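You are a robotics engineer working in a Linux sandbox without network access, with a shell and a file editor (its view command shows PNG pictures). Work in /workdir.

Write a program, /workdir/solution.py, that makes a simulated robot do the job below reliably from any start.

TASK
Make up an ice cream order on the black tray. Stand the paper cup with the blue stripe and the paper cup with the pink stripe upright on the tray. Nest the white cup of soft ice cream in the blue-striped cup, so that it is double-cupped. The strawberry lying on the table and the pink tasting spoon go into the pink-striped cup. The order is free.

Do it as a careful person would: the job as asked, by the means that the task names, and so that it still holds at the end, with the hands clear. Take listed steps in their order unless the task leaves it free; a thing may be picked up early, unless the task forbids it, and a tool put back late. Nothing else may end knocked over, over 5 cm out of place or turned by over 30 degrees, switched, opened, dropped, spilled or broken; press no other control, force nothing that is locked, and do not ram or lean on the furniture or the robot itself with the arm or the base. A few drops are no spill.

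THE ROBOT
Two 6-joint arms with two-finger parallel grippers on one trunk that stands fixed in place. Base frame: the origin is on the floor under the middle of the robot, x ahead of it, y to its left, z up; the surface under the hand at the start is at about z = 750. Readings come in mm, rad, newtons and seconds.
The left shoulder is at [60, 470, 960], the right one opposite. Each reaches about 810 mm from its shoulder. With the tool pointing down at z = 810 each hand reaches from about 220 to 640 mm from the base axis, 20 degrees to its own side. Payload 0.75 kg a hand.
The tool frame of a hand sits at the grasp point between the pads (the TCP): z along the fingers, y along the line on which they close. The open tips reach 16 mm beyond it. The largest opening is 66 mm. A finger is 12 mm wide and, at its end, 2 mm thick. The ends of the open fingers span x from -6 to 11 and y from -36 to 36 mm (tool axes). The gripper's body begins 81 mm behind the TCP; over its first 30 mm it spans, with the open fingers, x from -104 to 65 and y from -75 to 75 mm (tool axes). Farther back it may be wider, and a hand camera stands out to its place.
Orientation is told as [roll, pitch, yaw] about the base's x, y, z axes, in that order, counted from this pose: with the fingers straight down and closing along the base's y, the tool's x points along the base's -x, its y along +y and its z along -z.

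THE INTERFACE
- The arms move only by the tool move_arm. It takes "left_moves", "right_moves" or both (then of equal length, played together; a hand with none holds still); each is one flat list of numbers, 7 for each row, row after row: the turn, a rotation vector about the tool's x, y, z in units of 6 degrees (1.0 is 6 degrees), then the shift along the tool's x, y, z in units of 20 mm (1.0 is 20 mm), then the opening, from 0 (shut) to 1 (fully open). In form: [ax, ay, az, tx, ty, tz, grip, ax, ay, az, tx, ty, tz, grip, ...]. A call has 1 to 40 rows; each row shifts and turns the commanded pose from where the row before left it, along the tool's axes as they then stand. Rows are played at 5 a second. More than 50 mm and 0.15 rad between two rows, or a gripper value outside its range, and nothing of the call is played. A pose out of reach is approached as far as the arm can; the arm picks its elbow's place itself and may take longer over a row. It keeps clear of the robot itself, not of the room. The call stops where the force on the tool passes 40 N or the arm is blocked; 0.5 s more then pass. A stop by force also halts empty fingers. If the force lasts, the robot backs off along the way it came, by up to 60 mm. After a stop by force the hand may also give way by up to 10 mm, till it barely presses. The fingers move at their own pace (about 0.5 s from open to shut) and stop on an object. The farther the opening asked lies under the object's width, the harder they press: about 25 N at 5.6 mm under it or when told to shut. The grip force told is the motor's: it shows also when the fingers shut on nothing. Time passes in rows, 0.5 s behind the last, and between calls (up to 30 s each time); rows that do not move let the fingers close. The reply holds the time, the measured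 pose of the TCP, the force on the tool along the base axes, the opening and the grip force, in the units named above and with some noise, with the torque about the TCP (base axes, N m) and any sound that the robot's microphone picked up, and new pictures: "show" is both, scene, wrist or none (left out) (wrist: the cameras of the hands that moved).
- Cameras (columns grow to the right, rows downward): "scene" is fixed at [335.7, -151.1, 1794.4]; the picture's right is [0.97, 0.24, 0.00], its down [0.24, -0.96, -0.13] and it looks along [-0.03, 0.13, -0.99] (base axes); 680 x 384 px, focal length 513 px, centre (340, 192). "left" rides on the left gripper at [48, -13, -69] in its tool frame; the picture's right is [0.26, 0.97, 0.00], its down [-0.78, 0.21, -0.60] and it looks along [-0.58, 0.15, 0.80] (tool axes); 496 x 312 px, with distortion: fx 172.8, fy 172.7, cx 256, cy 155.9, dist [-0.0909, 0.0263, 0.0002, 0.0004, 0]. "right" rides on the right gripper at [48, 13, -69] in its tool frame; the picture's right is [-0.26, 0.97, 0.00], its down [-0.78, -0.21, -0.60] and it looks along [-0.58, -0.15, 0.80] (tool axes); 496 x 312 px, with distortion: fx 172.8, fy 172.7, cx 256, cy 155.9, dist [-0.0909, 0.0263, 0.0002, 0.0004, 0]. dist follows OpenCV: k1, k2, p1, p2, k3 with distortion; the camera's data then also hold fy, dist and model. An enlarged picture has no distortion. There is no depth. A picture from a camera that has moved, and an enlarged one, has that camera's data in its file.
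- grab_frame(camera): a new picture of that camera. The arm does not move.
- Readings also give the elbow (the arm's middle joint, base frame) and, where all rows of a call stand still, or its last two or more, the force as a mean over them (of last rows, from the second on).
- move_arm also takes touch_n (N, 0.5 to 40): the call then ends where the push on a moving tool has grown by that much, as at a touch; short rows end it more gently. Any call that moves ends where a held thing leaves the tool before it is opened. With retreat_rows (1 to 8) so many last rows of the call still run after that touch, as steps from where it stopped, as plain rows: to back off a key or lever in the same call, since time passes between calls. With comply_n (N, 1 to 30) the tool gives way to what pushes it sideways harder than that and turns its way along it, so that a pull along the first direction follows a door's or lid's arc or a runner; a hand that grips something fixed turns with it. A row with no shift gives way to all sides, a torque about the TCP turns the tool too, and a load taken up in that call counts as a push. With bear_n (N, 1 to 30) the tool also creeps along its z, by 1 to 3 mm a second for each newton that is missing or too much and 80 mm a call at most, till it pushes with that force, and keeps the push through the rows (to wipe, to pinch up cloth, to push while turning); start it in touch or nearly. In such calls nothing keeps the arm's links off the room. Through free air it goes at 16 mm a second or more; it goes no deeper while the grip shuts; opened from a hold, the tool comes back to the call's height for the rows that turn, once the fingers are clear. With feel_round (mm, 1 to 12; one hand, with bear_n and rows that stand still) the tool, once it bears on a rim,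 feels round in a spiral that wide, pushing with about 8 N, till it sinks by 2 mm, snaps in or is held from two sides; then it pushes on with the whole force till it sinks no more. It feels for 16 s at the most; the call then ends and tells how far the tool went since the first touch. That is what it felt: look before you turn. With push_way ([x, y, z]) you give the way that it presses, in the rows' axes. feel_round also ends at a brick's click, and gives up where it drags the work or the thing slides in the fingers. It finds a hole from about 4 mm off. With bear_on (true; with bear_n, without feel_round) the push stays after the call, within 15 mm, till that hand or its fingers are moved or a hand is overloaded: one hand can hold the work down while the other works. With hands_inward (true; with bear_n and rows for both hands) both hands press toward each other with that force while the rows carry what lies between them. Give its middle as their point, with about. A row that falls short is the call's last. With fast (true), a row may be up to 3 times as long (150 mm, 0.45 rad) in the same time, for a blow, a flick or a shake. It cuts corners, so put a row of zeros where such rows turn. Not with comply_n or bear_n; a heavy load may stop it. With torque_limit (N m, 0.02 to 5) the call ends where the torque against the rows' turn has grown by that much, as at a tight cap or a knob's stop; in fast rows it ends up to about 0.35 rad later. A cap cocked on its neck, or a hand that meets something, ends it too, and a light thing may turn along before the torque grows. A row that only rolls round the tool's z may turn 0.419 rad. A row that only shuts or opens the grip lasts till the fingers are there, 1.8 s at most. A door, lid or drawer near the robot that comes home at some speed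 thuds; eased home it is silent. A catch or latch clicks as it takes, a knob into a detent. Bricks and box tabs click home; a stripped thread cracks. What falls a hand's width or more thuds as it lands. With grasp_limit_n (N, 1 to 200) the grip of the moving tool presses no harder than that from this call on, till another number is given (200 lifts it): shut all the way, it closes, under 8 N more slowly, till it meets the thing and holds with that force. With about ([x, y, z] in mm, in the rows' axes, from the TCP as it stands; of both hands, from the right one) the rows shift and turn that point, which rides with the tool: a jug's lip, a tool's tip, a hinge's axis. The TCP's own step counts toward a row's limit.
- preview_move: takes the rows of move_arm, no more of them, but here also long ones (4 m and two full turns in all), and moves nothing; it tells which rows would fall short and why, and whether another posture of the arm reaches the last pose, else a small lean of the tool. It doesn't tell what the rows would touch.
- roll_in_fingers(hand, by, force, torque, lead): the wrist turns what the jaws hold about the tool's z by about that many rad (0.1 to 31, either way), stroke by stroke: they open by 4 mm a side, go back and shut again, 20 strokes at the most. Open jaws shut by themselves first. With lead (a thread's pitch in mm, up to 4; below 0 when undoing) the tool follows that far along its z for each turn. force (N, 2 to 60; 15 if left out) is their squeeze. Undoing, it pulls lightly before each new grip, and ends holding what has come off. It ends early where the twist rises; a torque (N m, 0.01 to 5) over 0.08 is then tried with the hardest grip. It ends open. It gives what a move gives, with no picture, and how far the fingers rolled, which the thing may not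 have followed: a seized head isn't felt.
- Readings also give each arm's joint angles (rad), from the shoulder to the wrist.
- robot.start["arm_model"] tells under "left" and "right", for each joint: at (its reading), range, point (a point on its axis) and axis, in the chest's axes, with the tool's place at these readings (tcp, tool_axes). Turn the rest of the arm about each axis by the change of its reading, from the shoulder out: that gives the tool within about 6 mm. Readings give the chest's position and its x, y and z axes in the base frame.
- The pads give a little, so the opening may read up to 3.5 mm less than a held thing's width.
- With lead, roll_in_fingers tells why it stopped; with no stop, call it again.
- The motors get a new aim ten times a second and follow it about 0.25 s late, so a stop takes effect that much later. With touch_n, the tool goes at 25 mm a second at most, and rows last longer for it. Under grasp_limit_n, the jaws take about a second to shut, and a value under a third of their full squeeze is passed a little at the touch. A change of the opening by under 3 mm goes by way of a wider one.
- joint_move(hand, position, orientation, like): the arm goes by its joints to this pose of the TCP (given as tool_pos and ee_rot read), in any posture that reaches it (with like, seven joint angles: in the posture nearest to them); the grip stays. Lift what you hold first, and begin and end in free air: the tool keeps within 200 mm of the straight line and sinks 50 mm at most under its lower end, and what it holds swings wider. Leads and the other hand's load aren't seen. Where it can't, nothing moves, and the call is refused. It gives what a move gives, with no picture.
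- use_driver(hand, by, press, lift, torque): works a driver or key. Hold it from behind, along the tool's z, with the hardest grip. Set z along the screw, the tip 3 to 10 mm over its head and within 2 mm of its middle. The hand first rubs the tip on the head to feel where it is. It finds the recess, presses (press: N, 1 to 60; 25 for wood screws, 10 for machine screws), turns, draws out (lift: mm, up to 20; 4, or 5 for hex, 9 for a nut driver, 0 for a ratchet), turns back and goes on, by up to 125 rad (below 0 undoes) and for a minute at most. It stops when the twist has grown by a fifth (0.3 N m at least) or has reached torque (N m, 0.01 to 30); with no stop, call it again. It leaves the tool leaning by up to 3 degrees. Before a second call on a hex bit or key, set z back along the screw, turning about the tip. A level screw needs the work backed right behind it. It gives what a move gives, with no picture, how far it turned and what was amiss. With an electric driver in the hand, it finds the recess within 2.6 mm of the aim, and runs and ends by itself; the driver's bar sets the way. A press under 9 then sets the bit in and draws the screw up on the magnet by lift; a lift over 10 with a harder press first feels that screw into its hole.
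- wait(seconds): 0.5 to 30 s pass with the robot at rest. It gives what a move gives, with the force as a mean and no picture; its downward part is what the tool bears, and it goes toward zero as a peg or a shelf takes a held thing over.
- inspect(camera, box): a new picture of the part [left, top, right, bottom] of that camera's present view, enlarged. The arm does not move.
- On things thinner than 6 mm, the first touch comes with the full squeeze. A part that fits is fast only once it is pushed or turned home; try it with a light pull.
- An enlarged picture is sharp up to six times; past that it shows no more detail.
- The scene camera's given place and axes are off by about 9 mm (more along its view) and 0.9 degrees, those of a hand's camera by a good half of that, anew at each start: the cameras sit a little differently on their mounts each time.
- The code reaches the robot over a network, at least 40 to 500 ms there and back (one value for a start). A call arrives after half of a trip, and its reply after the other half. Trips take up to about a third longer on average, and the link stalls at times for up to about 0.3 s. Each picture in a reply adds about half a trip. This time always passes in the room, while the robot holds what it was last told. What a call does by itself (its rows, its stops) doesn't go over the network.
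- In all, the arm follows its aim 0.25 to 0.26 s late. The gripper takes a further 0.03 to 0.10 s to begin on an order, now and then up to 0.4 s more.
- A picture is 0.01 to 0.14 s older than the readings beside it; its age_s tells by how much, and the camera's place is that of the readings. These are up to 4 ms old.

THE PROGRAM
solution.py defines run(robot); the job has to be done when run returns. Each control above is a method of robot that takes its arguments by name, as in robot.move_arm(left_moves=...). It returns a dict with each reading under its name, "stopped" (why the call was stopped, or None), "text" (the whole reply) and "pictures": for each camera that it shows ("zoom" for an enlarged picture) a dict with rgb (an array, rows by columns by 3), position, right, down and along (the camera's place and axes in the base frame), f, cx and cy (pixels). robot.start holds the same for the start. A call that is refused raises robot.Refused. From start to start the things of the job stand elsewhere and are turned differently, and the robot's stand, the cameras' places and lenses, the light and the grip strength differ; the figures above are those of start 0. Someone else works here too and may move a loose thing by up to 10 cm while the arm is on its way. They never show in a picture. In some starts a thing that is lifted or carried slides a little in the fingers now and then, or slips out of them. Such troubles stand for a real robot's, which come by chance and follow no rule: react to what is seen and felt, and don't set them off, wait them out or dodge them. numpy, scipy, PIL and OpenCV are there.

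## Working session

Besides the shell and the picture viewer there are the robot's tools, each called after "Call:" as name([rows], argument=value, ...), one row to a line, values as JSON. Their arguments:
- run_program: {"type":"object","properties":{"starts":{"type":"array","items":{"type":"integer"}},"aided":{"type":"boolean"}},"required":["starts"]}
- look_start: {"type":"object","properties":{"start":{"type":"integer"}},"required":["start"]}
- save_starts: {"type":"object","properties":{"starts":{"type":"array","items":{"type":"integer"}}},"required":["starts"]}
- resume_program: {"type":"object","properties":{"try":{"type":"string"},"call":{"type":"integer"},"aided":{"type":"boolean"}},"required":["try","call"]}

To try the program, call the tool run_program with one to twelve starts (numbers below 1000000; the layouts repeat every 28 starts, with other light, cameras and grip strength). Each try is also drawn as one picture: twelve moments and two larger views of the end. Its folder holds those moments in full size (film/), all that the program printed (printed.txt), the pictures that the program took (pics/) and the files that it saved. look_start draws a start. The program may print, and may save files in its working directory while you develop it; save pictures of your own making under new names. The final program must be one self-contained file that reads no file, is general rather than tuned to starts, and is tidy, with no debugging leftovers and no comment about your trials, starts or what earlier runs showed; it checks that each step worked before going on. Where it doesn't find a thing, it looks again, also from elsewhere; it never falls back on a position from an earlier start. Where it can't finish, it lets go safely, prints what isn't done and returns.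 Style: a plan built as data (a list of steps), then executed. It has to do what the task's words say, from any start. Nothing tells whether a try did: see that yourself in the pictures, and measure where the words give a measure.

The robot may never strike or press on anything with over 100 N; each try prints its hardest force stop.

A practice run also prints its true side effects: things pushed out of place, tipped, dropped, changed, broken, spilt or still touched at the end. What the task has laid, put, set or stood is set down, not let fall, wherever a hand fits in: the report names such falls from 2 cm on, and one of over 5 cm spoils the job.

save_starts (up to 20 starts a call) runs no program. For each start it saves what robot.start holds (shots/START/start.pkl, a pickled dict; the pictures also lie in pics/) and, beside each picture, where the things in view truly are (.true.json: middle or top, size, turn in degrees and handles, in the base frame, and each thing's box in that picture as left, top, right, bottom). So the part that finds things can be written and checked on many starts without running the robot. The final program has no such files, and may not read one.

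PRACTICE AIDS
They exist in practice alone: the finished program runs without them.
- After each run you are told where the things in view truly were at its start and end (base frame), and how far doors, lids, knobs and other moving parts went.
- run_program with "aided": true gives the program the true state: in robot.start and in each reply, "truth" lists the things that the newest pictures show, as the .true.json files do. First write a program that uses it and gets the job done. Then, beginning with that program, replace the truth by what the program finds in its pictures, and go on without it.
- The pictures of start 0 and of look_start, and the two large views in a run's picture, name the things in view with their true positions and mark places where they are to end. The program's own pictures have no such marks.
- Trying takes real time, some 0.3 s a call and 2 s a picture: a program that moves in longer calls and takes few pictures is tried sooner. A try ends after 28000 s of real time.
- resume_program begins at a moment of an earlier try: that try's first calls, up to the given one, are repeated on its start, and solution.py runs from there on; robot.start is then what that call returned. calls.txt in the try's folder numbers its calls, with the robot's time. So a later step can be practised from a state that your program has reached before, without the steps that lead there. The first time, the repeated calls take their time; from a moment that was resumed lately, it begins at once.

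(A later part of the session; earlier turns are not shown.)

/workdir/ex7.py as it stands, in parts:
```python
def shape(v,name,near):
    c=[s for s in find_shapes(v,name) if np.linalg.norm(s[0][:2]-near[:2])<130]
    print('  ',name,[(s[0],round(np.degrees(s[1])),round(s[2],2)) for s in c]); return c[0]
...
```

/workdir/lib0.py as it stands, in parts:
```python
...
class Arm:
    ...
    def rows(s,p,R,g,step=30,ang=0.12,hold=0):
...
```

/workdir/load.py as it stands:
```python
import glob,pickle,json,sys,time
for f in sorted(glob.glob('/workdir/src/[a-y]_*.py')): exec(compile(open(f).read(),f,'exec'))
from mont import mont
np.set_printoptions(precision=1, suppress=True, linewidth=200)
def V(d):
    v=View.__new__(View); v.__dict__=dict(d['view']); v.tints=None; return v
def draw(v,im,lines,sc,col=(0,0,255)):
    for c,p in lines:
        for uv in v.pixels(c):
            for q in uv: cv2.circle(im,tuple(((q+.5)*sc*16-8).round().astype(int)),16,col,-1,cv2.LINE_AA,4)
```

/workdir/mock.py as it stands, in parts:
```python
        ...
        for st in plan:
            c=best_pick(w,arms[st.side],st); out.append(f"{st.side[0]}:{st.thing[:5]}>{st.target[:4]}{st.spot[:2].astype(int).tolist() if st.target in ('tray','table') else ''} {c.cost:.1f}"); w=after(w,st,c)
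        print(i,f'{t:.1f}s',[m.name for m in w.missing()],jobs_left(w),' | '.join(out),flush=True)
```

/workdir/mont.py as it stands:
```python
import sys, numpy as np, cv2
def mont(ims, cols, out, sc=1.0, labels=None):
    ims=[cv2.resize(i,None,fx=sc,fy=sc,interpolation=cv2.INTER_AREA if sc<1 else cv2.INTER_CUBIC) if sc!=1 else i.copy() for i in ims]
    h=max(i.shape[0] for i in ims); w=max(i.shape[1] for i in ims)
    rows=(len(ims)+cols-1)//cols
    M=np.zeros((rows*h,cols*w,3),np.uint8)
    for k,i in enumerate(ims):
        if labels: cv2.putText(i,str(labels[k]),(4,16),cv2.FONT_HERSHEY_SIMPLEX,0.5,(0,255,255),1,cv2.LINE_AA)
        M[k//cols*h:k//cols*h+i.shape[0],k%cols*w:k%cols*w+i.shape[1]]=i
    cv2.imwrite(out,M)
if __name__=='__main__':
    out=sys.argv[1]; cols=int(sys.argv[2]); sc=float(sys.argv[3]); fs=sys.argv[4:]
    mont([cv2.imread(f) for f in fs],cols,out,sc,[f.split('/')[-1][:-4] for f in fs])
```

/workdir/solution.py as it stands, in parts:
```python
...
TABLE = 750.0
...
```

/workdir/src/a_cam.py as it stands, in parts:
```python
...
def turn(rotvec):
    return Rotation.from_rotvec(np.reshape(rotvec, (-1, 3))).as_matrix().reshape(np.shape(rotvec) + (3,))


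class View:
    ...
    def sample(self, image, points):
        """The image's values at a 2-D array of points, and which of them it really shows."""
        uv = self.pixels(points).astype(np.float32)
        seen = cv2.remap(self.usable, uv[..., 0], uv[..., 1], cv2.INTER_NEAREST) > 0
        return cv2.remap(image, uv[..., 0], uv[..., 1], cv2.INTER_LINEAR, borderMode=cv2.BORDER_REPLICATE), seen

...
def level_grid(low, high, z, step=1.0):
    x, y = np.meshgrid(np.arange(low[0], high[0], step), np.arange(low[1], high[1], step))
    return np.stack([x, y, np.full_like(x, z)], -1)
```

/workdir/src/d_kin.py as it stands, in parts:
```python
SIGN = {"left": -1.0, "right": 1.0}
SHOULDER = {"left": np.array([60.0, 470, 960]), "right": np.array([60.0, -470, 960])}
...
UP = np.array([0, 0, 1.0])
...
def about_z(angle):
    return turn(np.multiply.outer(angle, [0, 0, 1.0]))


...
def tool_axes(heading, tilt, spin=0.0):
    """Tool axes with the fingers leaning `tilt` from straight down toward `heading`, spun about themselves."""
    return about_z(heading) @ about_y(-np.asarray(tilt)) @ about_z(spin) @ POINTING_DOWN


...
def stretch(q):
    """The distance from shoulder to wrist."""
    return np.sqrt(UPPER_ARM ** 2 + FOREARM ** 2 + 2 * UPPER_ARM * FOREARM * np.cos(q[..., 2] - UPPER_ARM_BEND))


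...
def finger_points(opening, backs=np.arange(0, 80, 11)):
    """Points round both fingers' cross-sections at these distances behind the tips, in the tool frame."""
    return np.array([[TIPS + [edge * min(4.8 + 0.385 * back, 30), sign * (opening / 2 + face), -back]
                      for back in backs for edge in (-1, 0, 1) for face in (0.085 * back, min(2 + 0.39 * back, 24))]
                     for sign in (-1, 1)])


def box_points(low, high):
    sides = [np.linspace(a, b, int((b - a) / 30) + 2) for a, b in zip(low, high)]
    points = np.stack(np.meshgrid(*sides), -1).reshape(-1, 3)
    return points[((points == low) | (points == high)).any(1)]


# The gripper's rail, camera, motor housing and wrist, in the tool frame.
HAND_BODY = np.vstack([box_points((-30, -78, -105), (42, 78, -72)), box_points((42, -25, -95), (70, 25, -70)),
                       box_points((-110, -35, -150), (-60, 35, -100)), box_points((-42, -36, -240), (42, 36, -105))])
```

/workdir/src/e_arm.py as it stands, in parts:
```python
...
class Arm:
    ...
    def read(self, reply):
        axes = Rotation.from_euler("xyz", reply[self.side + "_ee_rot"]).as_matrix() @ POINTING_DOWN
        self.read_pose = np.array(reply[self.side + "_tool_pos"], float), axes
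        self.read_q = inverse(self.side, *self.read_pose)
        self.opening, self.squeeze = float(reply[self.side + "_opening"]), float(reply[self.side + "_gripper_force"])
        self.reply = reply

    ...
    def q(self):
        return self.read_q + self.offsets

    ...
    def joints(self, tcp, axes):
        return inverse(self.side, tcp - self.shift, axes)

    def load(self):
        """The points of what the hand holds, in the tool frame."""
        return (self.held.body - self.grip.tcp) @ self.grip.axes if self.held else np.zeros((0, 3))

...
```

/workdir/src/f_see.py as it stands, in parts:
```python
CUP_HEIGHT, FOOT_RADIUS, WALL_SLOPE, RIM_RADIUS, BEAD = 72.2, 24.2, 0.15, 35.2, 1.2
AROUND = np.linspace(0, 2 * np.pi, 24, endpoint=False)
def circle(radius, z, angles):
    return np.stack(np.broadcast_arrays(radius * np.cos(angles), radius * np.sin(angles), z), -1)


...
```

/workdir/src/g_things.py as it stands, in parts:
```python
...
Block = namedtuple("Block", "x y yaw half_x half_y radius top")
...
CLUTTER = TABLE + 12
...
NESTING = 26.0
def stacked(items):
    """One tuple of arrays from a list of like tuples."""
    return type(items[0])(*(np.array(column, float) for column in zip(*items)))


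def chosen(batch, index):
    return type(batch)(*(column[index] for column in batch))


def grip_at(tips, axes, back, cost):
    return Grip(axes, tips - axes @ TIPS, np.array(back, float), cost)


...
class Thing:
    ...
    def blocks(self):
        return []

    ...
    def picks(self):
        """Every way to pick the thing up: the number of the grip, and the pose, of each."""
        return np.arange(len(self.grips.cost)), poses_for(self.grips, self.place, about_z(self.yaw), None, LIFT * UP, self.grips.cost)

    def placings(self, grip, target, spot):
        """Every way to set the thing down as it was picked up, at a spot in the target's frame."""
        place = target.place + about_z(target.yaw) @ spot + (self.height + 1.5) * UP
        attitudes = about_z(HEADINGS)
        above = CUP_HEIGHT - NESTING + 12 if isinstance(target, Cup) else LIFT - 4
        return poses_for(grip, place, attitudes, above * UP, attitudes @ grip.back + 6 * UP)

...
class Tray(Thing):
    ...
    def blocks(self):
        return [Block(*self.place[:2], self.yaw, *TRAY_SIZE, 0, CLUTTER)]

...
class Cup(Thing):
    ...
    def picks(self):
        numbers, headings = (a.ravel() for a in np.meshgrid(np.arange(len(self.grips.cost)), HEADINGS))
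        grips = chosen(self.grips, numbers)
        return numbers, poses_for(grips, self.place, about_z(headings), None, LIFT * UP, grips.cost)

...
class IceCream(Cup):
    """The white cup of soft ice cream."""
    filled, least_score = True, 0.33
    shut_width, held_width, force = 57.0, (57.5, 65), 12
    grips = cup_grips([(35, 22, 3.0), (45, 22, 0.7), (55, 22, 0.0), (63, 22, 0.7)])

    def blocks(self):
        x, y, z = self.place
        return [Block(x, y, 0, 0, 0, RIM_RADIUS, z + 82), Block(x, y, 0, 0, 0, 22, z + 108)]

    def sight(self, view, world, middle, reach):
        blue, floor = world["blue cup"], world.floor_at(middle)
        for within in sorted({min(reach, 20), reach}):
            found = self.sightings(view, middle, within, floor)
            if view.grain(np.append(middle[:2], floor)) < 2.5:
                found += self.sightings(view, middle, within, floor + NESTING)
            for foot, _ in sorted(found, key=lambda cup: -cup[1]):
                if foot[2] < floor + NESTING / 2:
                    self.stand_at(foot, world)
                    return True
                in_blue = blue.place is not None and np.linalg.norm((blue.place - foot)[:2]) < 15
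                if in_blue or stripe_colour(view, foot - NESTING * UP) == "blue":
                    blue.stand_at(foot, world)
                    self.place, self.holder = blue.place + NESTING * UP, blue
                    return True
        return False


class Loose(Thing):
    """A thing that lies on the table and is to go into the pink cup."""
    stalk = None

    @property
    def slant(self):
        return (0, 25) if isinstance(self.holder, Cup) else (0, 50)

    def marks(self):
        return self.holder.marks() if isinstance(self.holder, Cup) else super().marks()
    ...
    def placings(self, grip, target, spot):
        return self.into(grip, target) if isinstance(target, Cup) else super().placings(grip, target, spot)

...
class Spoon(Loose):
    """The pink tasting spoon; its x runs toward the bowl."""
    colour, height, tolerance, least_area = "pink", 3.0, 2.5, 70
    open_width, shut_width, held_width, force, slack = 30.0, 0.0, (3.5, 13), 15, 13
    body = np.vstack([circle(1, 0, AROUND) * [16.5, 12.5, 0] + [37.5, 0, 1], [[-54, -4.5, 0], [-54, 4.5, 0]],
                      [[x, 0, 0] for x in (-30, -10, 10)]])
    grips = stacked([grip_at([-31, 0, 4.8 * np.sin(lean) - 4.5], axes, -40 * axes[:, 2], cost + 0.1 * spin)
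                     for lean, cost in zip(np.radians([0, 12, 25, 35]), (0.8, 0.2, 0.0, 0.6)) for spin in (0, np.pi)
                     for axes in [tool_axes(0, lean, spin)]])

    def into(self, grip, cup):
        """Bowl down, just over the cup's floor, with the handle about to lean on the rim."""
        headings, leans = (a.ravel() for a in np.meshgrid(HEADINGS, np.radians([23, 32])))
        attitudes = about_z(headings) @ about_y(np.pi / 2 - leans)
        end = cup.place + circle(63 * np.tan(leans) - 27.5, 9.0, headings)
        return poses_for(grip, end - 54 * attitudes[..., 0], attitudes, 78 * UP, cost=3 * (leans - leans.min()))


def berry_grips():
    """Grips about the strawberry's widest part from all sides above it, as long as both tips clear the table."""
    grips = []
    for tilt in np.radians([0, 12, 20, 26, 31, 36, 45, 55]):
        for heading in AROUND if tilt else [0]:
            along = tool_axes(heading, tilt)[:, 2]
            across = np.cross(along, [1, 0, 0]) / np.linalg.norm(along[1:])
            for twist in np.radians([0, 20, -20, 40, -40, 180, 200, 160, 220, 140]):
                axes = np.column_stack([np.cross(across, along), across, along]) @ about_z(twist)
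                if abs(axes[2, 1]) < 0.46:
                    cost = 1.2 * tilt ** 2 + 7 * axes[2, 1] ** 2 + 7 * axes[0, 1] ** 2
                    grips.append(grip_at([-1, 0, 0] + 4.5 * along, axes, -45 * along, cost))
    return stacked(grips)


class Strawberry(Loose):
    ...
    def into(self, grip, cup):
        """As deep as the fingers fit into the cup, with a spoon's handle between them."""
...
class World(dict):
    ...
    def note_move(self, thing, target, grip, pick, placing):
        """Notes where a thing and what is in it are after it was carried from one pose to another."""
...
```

View /workdir/t.png

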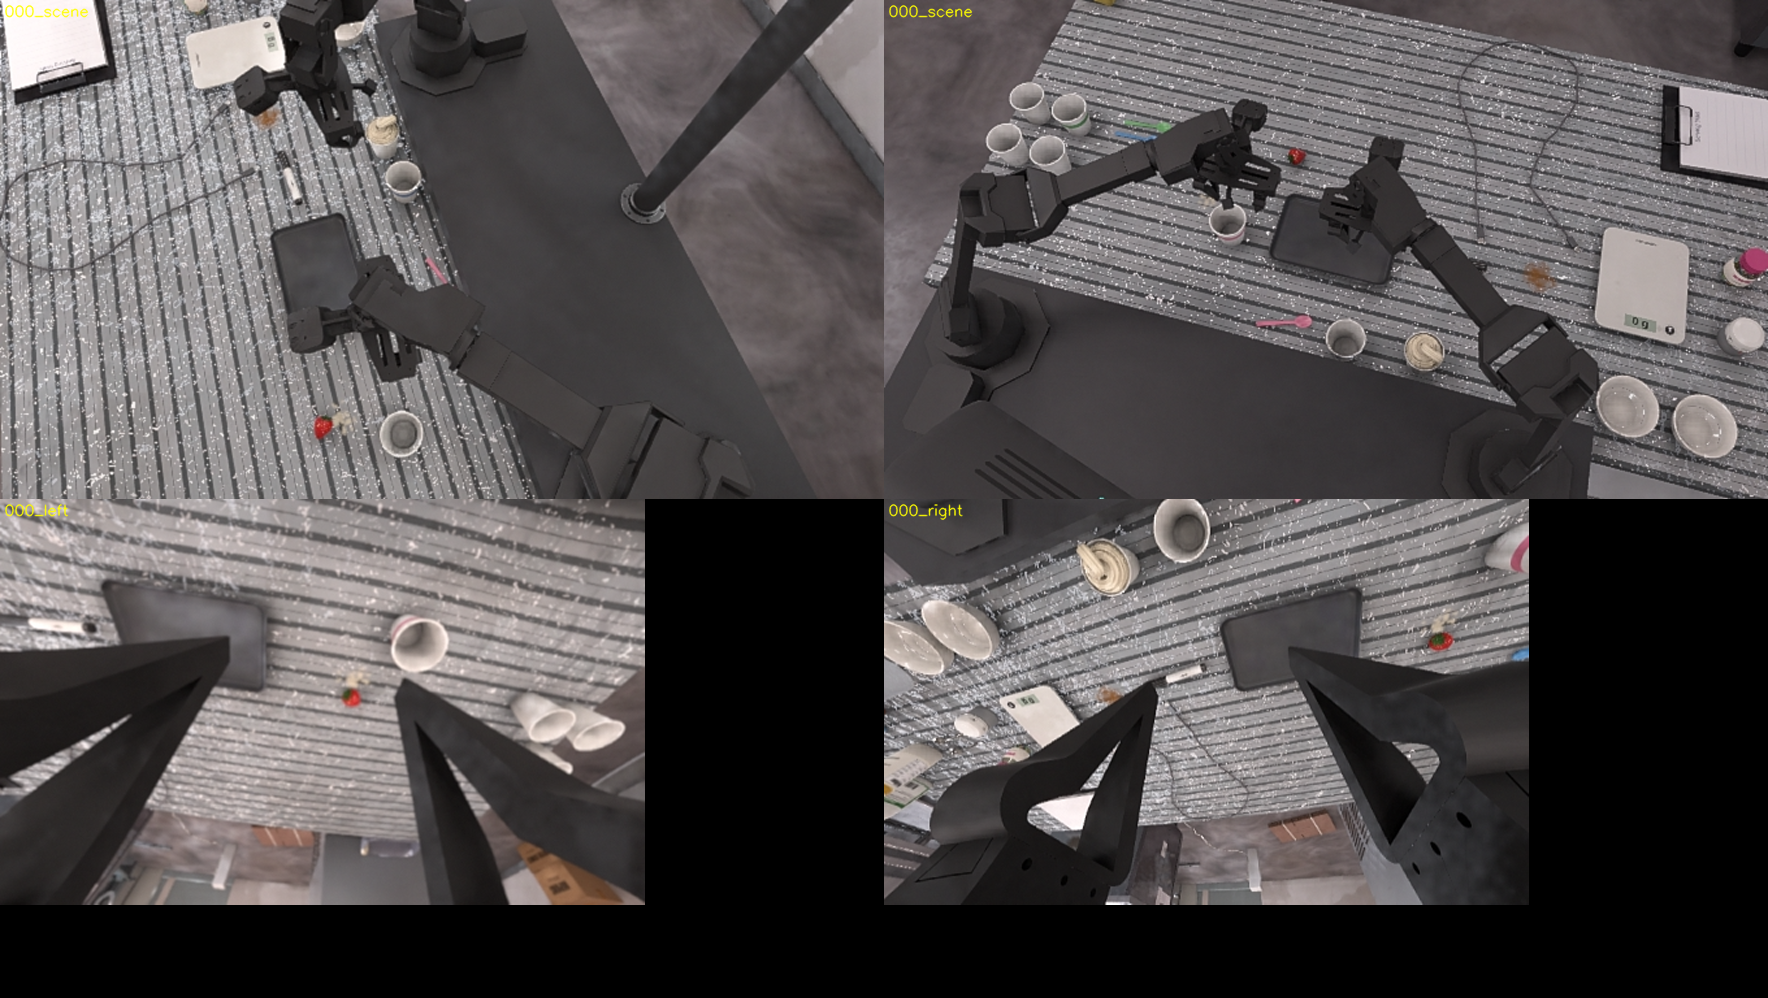

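```bash
cd /workdir; cat > t.py <<'E'
from load import *
D=pickle.load(open('w/scene.pkl','rb'))
ims=[];rows=[]
for i,d in enumerate(D):
    v=V(d); g=level_grid((-350,-330),(300,330),TABLE,1.0)
    im,seen=v.sample(v.rgb,g); b=im.mean(2)
    prof=np.array([np.percentile(b[:,k][seen[:,k]],80) if seen[:,k].sum()>80 else np.nan for k in range(b.shape[1])])
    s=np.diff(ndimage.gaussian_filter1d(np.nan_to_num(np.log(prof+5),nan=4),1.5))
    k=430+np.argmax(s[430:580]); 
    s2=s.copy(); s2[np.isnan(prof[:-1])|np.isnan(np.roll(prof,8)[:-1])]=0; k2=np.argmin(s2[:330])
    print(i,v.place.round(),'front',k-350+.5,'back',k2-350+.5, round(s2[k2],3))
    rows.append((v.place[0],v.place[2],k-350+.5,k2-350+.5))
    if i in (4,11,21,18,9,1): ims.append(cv2.cvtColor(np.clip(im*1.8,0,255).astype(np.uint8),cv2.COLOR_RGB2BGR))
mont(ims,3,'t.png',0.8)
E
python3 t.py
```

```text
0 [ 336. -151. 1793.] front 191.5 back -294.5 -0.086
1 [ 647.   92. 1762.] front 198.5 back -327.5 -0.046
2 [ 695.  196. 2092.] front 188.5 back -318.5 -0.062
3 [ 552.   61. 1704.] front 191.5 back -321.5 -0.019
4 [-137. -220. 2029.] front 198.5 back -156.5 -0.005
5 [ 647.  -52. 1705.] front 203.5 back -316.5 -0.028
6 [ 613.  209. 1696.] front 167.5 back -323.5 -0.03
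7 [ 629.  138. 1818.] front 167.5 back -316.5 -0.012
8 [ 700. -154. 2076.] front 167.5 back -304.5 -0.032
9 [ 715.  -36. 1791.] front 164.5 back -28.5 -0.002
10 [ 484.  130. 2098.] front 204.5 back -286.5 -0.121
11 [  63.  164. 2085.] front 178.5 back -266.5 -0.121
12 [ 287. -139. 1764.] front 202.5 back -287.5 -0.094
13 [ 324. -239. 2150.] front 185.5 back -284.5 -0.129
14 [ 360.  -64. 1810.] front 200.5 back -295.5 -0.083
15 [ 624. -106. 1798.] front 169.5 back -94.5 -0.006
16 [ 517. -216. 1810.] front 172.5 back -303.5 -0.064
17 [ 636.  233. 2160.] front 202.5 back -295.5 -0.063
18 [ 735. -132. 2107.] front 188.5 back -309.5 -0.057
19 [ 626. -250. 1719.] front 200.5 back -326.5 -0.035
20 [ 438.  -30. 1821.] front 200.5 back -299.5 -0.065
21 [  70. -239. 1744.] front 202.5 back -268.5 -0.088
22 [ 327.  -84. 1800.] front 226.5 back -305.5 -0.032
23 [ 539.   -4. 1796.] front 164.5 back -314.5 -0.02
24 [ 320.  287. 1727.] front 197.5 back -288.5 -0.079
25 [ 353.  -99. 1777.] front 195.5 back -300.5 -0.095
26 [ 592.  -28. 1773.] front 204.5 back -314.5 -0.056
27 [ 101.  -33. 1759.] front 188.5 back -76.5 -0.001
```

View /workdir/t.png

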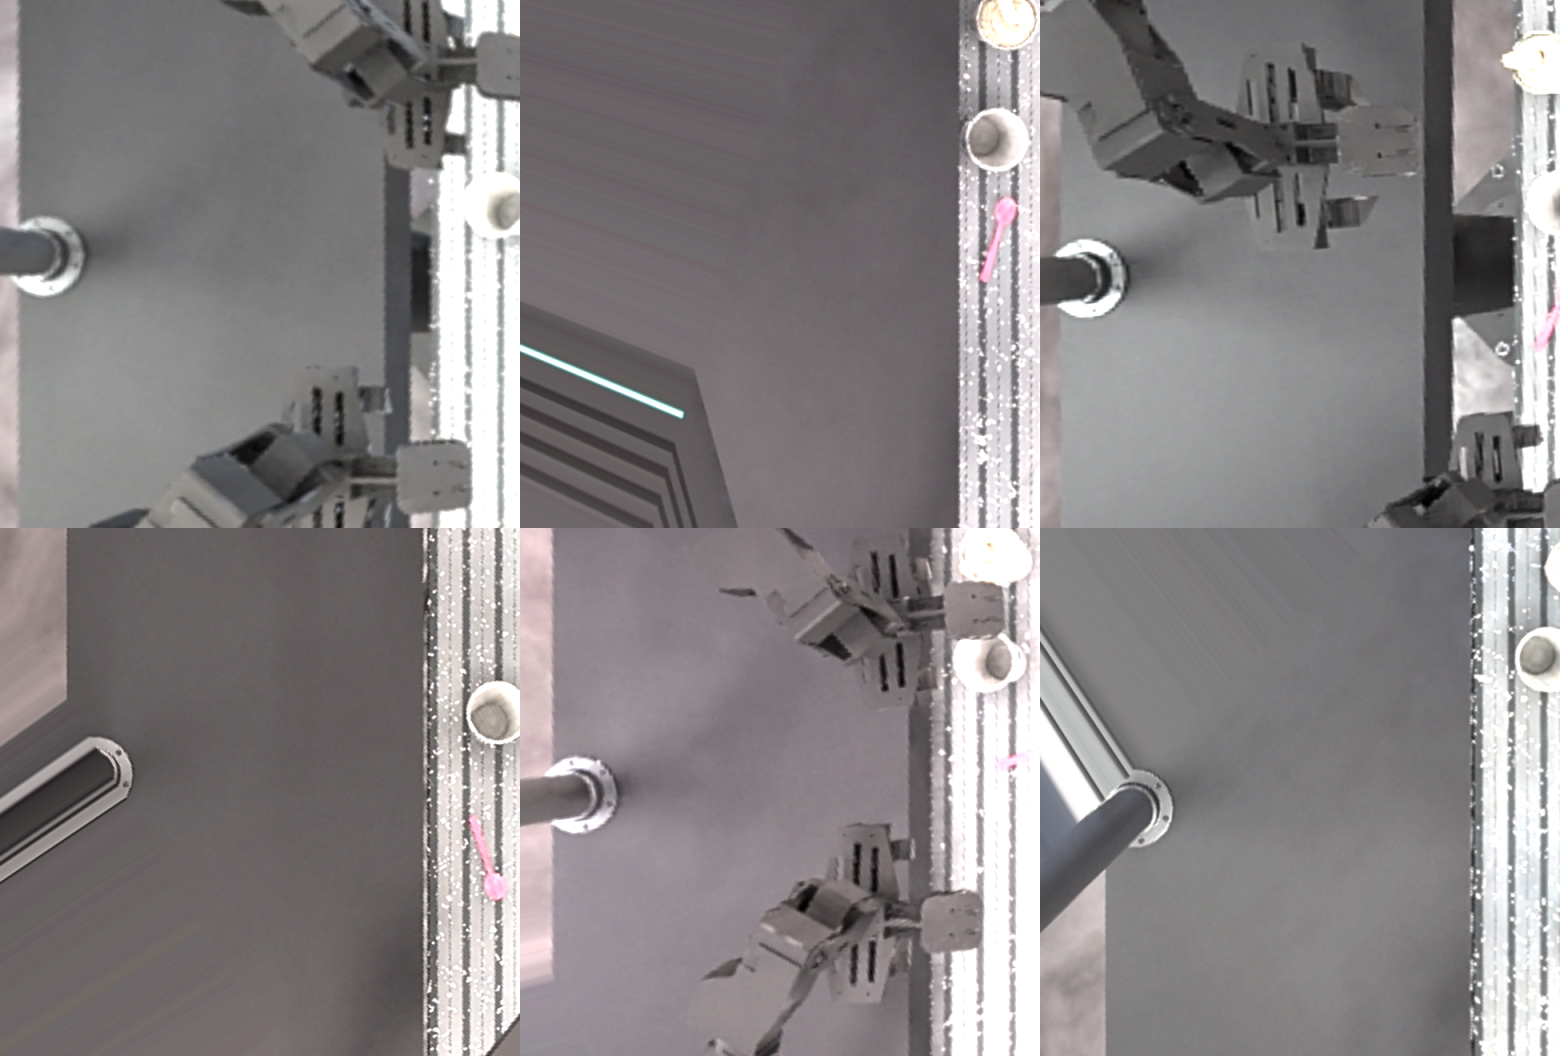

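```bash
cd /workdir; python3 - <<'E'
p='src/g_things.py'; s=open(p).read()
a=s.index('    grips = stacked([grip_at([-31'); b=s.index('    def into(self, grip, cup):\n        """Bowl')
s=s[:a]+'''    grips = stacked([grip_at([-31, 0, 4.8 * np.sin(lean) - 4.5], axes, -40 * axes[:, 2], cost + 0.1 * spin + 22 * roll ** 2)
                     for lean, cost in zip(np.radians([0, 12, 25, 35]), (0.8, 0.2, 0.0, 0.6)) for spin in (0, np.pi)
                     for roll in np.radians([0, -10, 10, -18, 18]) for axes in [turn([roll, 0, 0]) @ tool_axes(0, lean, spin)]])

'''+s[b:]
s=s.replace('open_width, shut_width, held_width, force, slack = 30.0, 0.0, (3.5, 13), 15, 13','open_width, shut_width, held_width, force, slack = 26.0, 0.0, (3.5, 13), 15, 13')
open(p,'w').write(s)
p='src/d_kin.py'; s=open(p).read()
s=s.replace('box_points((-30, -78, -105), (42, 78, -72))','box_points((-30, -76, -108), (42, 76, -78))')
open(p,'w').write(s)
E
cat > src/h_plan.py <<'E'
JOINTS_LOW = np.array([-2.2, -1.7, 0.55, -2.95, 0.2, -2.95])
JOINTS_HIGH = np.array([2.2, 1.17, 2.8, 2.95, 2.1, 2.95])
FIXTURES = [Block(-100, 0, 0, 276, 620, 0, 837), *(Block(*shoulder[:2], 0, 0, 0, radius, top)
                                                   for shoulder in SHOULDER.values() for radius, top in ((105, 880), (70, 1040)))]
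FLAT_THINGS = Block(0, 0, 0, 2000, 2000, 0, CLUTTER)


def clearance(points, blocks):
    """The least distance, up to 60 mm, from each set of points (..., M, 3) to the blocks."""
    least = np.full(points.shape[:-2], 60.0)
    low, high = points.reshape(-1, 3).min(0) - 60, points.reshape(-1, 3).max(0) + 60
    for block in blocks:
        size = np.hypot(block.half_x, block.half_y) + block.radius
        if block.top > low[2] and (block[:2] > low[:2] - size).all() and (block[:2] < high[:2] + size).all():
            flat = np.abs((points[..., :2] - block[:2]) @ about_z(block.yaw)[:2, :2]) - (block.half_x, block.half_y)
            beside = np.hypot(*np.moveaxis(np.maximum(flat, 0), -1, 0)) + np.minimum(flat.max(-1), 0) - block.radius
            above = points[..., 2] - block.top
            distance = np.where(np.minimum(beside, above) > 0, np.hypot(beside, above), np.maximum(beside, above))
            least = np.minimum(least, distance.min(-1))
    return least


def carried(points, tcp, axes):
    """Points of the tool frame at each of the poses."""
    return tcp[..., None, :] + points @ np.swapaxes(axes, -1, -2)


def posture_cost(q):
    """Grows toward the joints' ends and toward full stretch; infinite beyond them."""
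    margin = np.minimum(q - JOINTS_LOW, JOINTS_HIGH - q)
    cost = (np.maximum(1 - margin[..., 3:] / 0.3, 0) ** 2).sum(-1) + (np.maximum(stretch(q) - 515, 0) / 30) ** 2
    return np.where((margin > 0).all(-1) & (stretch(q) < 589), cost + 0.1 * np.abs(q[..., 3]), np.inf)


def pose_costs(world, arm, poses, width, moving=None, near=None, load=np.zeros((0, 3)), slack=0.0):
    """What speaks against each pose and its ways in and out: the posture, and how close the hand comes to
    things. Fingers and load may come close to the things in `near`, and then to the table as well. Poses
    that are worse than the best by more than `slack` may be left infinite."""
    stops = poses.tcp + np.array([0 * poses.tcp, poses.way_in, poses.way_out])
    costs = poses.cost + posture_cost(arm.joints(stops, poses.axes)).max(0)
    fingers = finger_points(width).reshape(-1, 3)
    everything = world.blocks([moving]) + FIXTURES + [FLAT_THINGS]
    others = everything if near is None else world.blocks([moving, *near]) + FIXTURES
    result = np.full(len(costs), np.inf)
    order = np.argsort(costs)[:np.isfinite(costs).sum()]
    for part in (order[k:k + 16] for k in range(0, len(order), 16)):
        if costs[part[0]] > result.min() + slack:
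            break
        at, axes = stops[:, part], poses.axes[part]
        room = np.minimum(clearance(carried(HAND_BODY, at, axes), everything), clearance(carried(fingers, at, axes), others)).min(0)
        if len(load):
            room = np.minimum(room, clearance(carried(load, at[:2], axes), others).min(0))
        result[part] = np.where(room > 5, costs[part] + (np.maximum(26 - room, 0) / 10) ** 2, np.inf)
    return result


def from_here(arm, poses, weight):
    """The poses, each dearer by how far the joints have to turn to get there."""
    turning = np.abs(arm.joints(poses.tcp, poses.axes) - arm.q).max(-1)
    return poses._replace(cost=poses.cost + weight * np.nan_to_num(turning))


# A step of the plan: that arm moves the thing to a spot in the target's frame.
Step = namedtuple("Step", "side thing target spot")
Choice = namedtuple("Choice", "cost pose grip placing", defaults=(None, None, None))


def best_placing(world, arm, step, grip, weight=0.0):
    thing, target = world[step.thing], world[step.target]
    poses = from_here(arm, thing.placings(grip, target, step.spot), weight)
    load = (thing.body - grip.tcp) @ grip.axes
    costs = pose_costs(world, arm, poses, thing.open_width, thing, [target, target.holder], load)
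    return Choice(costs.min(), chosen(poses, costs.argmin()))


def best_pick(world, arm, step, weight=0.0):
    """The cheapest way to pick a thing up from which the step can be finished."""
    thing = world[step.thing]
    numbers, poses = thing.picks()
    costs = pose_costs(world, arm, from_here(arm, poses, weight), thing.open_width, near=[thing, thing.holder], slack=thing.choosy)
    best, tried = Choice(np.inf), set()
    for k in np.argsort(costs):
        if costs[k] >= best.cost or len(tried) == 20:
            break
        if numbers[k] not in tried:
            tried.add(numbers[k])
            grip = chosen(thing.grips, numbers[k])
            placing = best_placing(world, arm, step, grip)
            if costs[k] + placing.cost < best.cost:
                best = Choice(costs[k] + placing.cost, chosen(poses, k), grip, placing.pose)
    return best


JOBS = {"spoon": "pink cup", "strawberry": "pink cup", "pink cup": "tray", "blue cup": "tray", "white cup": "blue cup"}
ASIDE = "pink cup aside"
ORDERS = [order for pink in (["spoon", "strawberry", "pink cup"], ["spoon", "pink cup", "strawberry"],
                             ["pink cup", "spoon", "strawberry"], [ASIDE, "spoon", "strawberry", "pink cup"])
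          for order in (pink + ["blue cup", "white cup"], ["blue cup", "white cup"] + pink)]
TRAY_SPOTS = [np.array([along, across, 0.0]) for along in (-65, 65) for across in (0, -20, 20)]
UNDONE = 1000.0


def jobs_left(world):
    return [name for name, target in JOBS.items() if world[name].place is None or world[name].holder is not world[target]]


def free_spots(world, thing, middle):
    """Spots on the table with room for a thing, the best first."""
    spots = level_grid((300, -330), (541, 331), 0.0, 30.0).reshape(-1, 3)
    room = clearance(spots[:, None] + TABLE * UP + circle(RIM_RADIUS, 0.0, AROUND), world.blocks([thing]))
    costs = np.linalg.norm(spots[:, :2] - middle[:2], axis=1) - 5 * room
    return [spots[k] for k in np.argsort(costs) if room[k] > 15]


def cheapest(world, arms, steps):
    """The cheapest of some steps: its cost, a list with it, and the world after it."""
    choices = [(best_pick(world, arms[step.side], step), step) for step in steps]
    choice, step = min(choices, key=lambda pair: pair[0].cost, default=(Choice(np.inf), None))
    if choice.cost == np.inf:
        return UNDONE, [], world
    world = copy.deepcopy(world)
    world.note_move(world[step.thing], world[step.target], choice.grip, choice.pose, choice.placing)
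    return choice.cost, [step], world


def plan_job(world, arms, job, spots):
    """Cost, steps and outcome of one job. What no arm can do alone, one puts between the arms for the other."""
    name = "pink cup" if job == ASIDE else job
    if world[name].place is None or world[JOBS[name]].place is None:
        return UNDONE, [], world
    direct = [Step(side, name, JOBS[name], spots.get(name, NESTING * UP)) for side in arms]
    cost, steps, outcome = cheapest(world, arms, direct * (job != ASIDE))
    if steps:
        return cost, steps, outcome
    between = free_spots(world, world[name], np.array([370, 0]))[:1]
    cost, steps, outcome = cheapest(world, arms, [Step(side, name, "table", spot) for spot in between for side in arms])
    more, further, outcome = cheapest(outcome, arms, direct) if steps and job != ASIDE else (0, [], outcome)
    return (cost + more + 5, steps + further, outcome) if cost + more < UNDONE else (UNDONE, [], world)


def tray_arrangements(world, arms):
    """Pairs of spots on the tray for the two cups, those that the arms reach most easily first."""
    def cost(thing, spot):
        if world["tray"].place is None or thing.place is None:
            return 0
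        poses = thing.placings(chosen(thing.grips, -2), world["tray"], spot)
        return abs(spot[1]) / 60 + min(UNDONE, *(posture_cost(arm.joints(poses.tcp, poses.axes)).min() + max(
            SIGN[side] * thing.place[1] / 50, 0) for side, arm in arms.items()))

    pairs = [{"pink cup": pink, "blue cup": blue} for pink in TRAY_SPOTS for blue in TRAY_SPOTS if pink[0] != blue[0]]
    return sorted(pairs, key=lambda spots: sum(cost(world[name], spots.get(name, spots["blue cup"]))
                                               for name in ("pink cup", "blue cup", "white cup")))


def build_plan(world, arms, jobs):
    """The list of steps that does as many of the jobs as can be done, in the easiest order."""
    plans = []
    for spots in tray_arrangements(world, arms)[:9]:
        known = {(): (0.0, [], world)}
        for rank, order in enumerate(ORDERS):
            order = tuple(job for job in order if job in jobs or job == ASIDE and "pink cup" in jobs)
            for k, job in enumerate(order):
                if order[:k + 1] not in known:
                    cost, steps, state = known[order[:k]]
                    more, further, state = plan_job(state, arms, job, spots)
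                    known[order[:k + 1]] = cost + more, steps + further, state
            plans.append((known[order][0] + 0.3 * rank, known[order][1]))
            if plans[-1][0] < 1.5 * len(jobs):
                return plans[-1][1]
        if min(cost for cost, _ in plans) < 4 * len(jobs):
            break
    return min(plans, key=lambda plan: plan[0])[1]
E
sed -i 's/, near=\[thing, thing.holder\], slack=thing.choosy)/, near=[thing, thing.holder], slack=5)/' src/h_plan.py
python3 - <<'E'
s=open('/workdir/mock.py').read()
s=s.replace("w=after(w,st,c)","w=cheapest(w,arms,[st])[2]")
open('/workdir/mock.py','w').write(s)
E
(python3 mock.py $(seq 0 2 27) > w/m0.txt 2>&1 &  python3 mock.py $(seq 1 2 27) > w/m1.txt 2>&1; wait); sort -n w/m0.txt w/m1.txt
```

```text
0 2.0s [] [] l:spoon>pink 1.4 | l:straw>pink 0.0 | r:pink >tray[-65, 0] 0.5 | r:blue >tray[65, 0] 0.3 | r:white>blue 0.2
1 17.7s [] [] r:blue >tray[-65, 20] 2.9 | r:white>blue 2.0 | l:spoon>pink 1.1 | l:straw>pink 2.6 | l:pink >tray[65, -20] 0.9
2 1.3s [] [] l:spoon>pink 1.9 | l:straw>pink 2.3 | l:pink >tray[-65, -20] 0.5 | l:blue >tray[65, 0] 0.3 | r:white>blue 0.2
3 1.0s [] [] l:spoon>pink 1.3 | l:straw>pink 4.8 | l:pink >tray[65, 0] 0.3 | r:blue >tray[-65, 0] 0.2 | r:white>blue 0.7
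4 9.6s [] [] l:spoon>pink 2.8 | l:straw>pink 4.2 | l:pink >tray[65, 0] 0.3 | r:blue >tray[-65, 0] 0.2 | r:white>blue 0.4
5 1.7s [] [] l:spoon>pink 0.1 | l:straw>pink 1.6 | l:pink >tray[-65, 0] 0.3 | r:blue >tray[65, 0] 2.6 | r:white>blue 0.2
6 1.3s [] [] l:spoon>pink 1.9 | l:straw>pink 1.7 | l:pink >tray[65, 0] 0.2 | r:blue >tray[-65, 0] 0.3 | r:white>blue 0.2
7 17.5s [] [] l:pink >tabl[450, 60] 0.3 | l:spoon>pink 1.0 | l:straw>pink 5.6 | r:pink >tray[65, -20] 2.8 | r:blue >tray[-65, 0] 0.3 | r:white>blue 0.2
8 1.6s [] [] l:spoon>pink 1.1 | l:straw>pink 0.9 | l:pink >tray[65, 20] 0.4 | r:blue >tray[-65, 0] 0.3 | r:white>blue 0.2
9 16.5s [] [] r:blue >tray[-65, 0] 0.3 | r:white>blue 0.2 | l:pink >tabl[420, 30] 0.3 | l:spoon>pink 1.0 | l:straw>pink 3.7 | r:pink >tray[65, -20] 2.7
10 1.4s [] [] l:spoon>pink 1.2 | l:straw>pink 0.2 | l:pink >tray[-65, 20] 1.0 | r:blue >tray[65, 0] 1.8 | r:white>blue 0.9
11 8.4s [] [] l:spoon>pink 2.2 | l:straw>pink 6.3 | l:pink >tray[-65, 0] 0.3 | r:blue >tray[65, 0] 1.9 | r:white>blue 0.2
12 1.4s [] [] l:spoon>pink 1.0 | l:straw>pink 0.4 | l:pink >tray[-65, 0] 0.3 | r:blue >tray[65, 0] 0.4 | r:white>blue 0.2
13 1.9s [] [] l:spoon>pink 0.3 | l:straw>pink 0.0 | l:pink >tray[65, 0] 0.3 | r:blue >tray[-65, 0] 0.4 | r:white>blue 0.2
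14 1.1s [] [] l:spoon>pink 2.5 | l:straw>pink 1.1 | l:pink >tray[65, 20] 2.6 | r:blue >tray[-65, 0] 0.3 | r:white>blue 0.2
15 12.0s [] [] l:spoon>pink 0.1 | l:straw>pink 5.8 | r:pink >tray[-65, 20] 2.8 | r:blue >tray[65, 0] 0.3 | r:white>blue 0.2
16 1.1s [] [] l:spoon>pink 0.3 | l:straw>pink 2.3 | l:pink >tray[65, 0] 0.6 | r:blue >tray[-65, 0] 0.3 | r:white>blue 0.2
17 18.3s [] [] r:blue >tray[65, -20] 2.6 | r:white>blue 2.3 | l:spoon>pink 2.9 | l:straw>pink 0.2 | l:pink >tray[-65, 0] 0.6
18 2.3s [] [] r:blue >tray[-65, 0] 0.4 | r:white>blue 0.4 | l:spoon>pink 2.1 | l:straw>pink 2.1 | l:pink >tray[65, -20] 1.3
19 10.8s [] [] l:spoon>pink 1.2 | r:pink >tray[-65, -20] 0.6 | r:straw>pink 5.0 | r:blue >tray[65, 0] 0.7 | r:white>blue 0.2
20 1.1s [] [] l:spoon>pink 2.8 | l:straw>pink 0.3 | r:pink >tray[65, 0] 3.8 | r:blue >tray[-65, 0] 0.3 | r:white>blue 0.2
21 1.3s [] [] r:spoon>pink 3.9 | l:straw>pink 0.4 | l:pink >tray[65, 0] 0.3 | l:blue >tray[-65, 0] 0.5 | r:white>blue 0.2
22 14.9s [] [] l:spoon>pink 1.6 | l:straw>pink 2.6 | l:pink >tray[65, 20] 2.7 | l:blue >tray[-65, 0] 0.3 | l:white>blue 0.3
23 1.2s [] [] l:spoon>pink 1.9 | l:straw>pink 0.2 | l:pink >tray[65, -20] 0.9 | l:blue >tray[-65, 0] 0.3 | l:white>blue 0.5
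24 1.8s [] [] l:spoon>pink 4.9 | l:straw>pink 0.0 | l:pink >tray[65, 0] 0.3 | r:blue >tray[-65, 0] 0.3 | r:white>blue 0.6
25 1.0s [] [] l:spoon>pink 0.4 | l:straw>pink 1.6 | l:pink >tray[65, 0] 0.4 | r:blue >tray[-65, 0] 0.5 | r:white>blue 0.2
26 1.0s [] [] l:spoon>pink 0.3 | l:straw>pink 1.6 | l:pink >tray[65, 20] 1.2 | r:blue >tray[-65, 0] 0.3 | r:white>blue 0.2
27 1.3s [] [] l:spoon>pink 0.6 | l:straw>pink 0.6 | l:pink >tray[65, 0] 0.3 | r:blue >tray[-65, 20] 1.1 | r:white>blue 0.5
```

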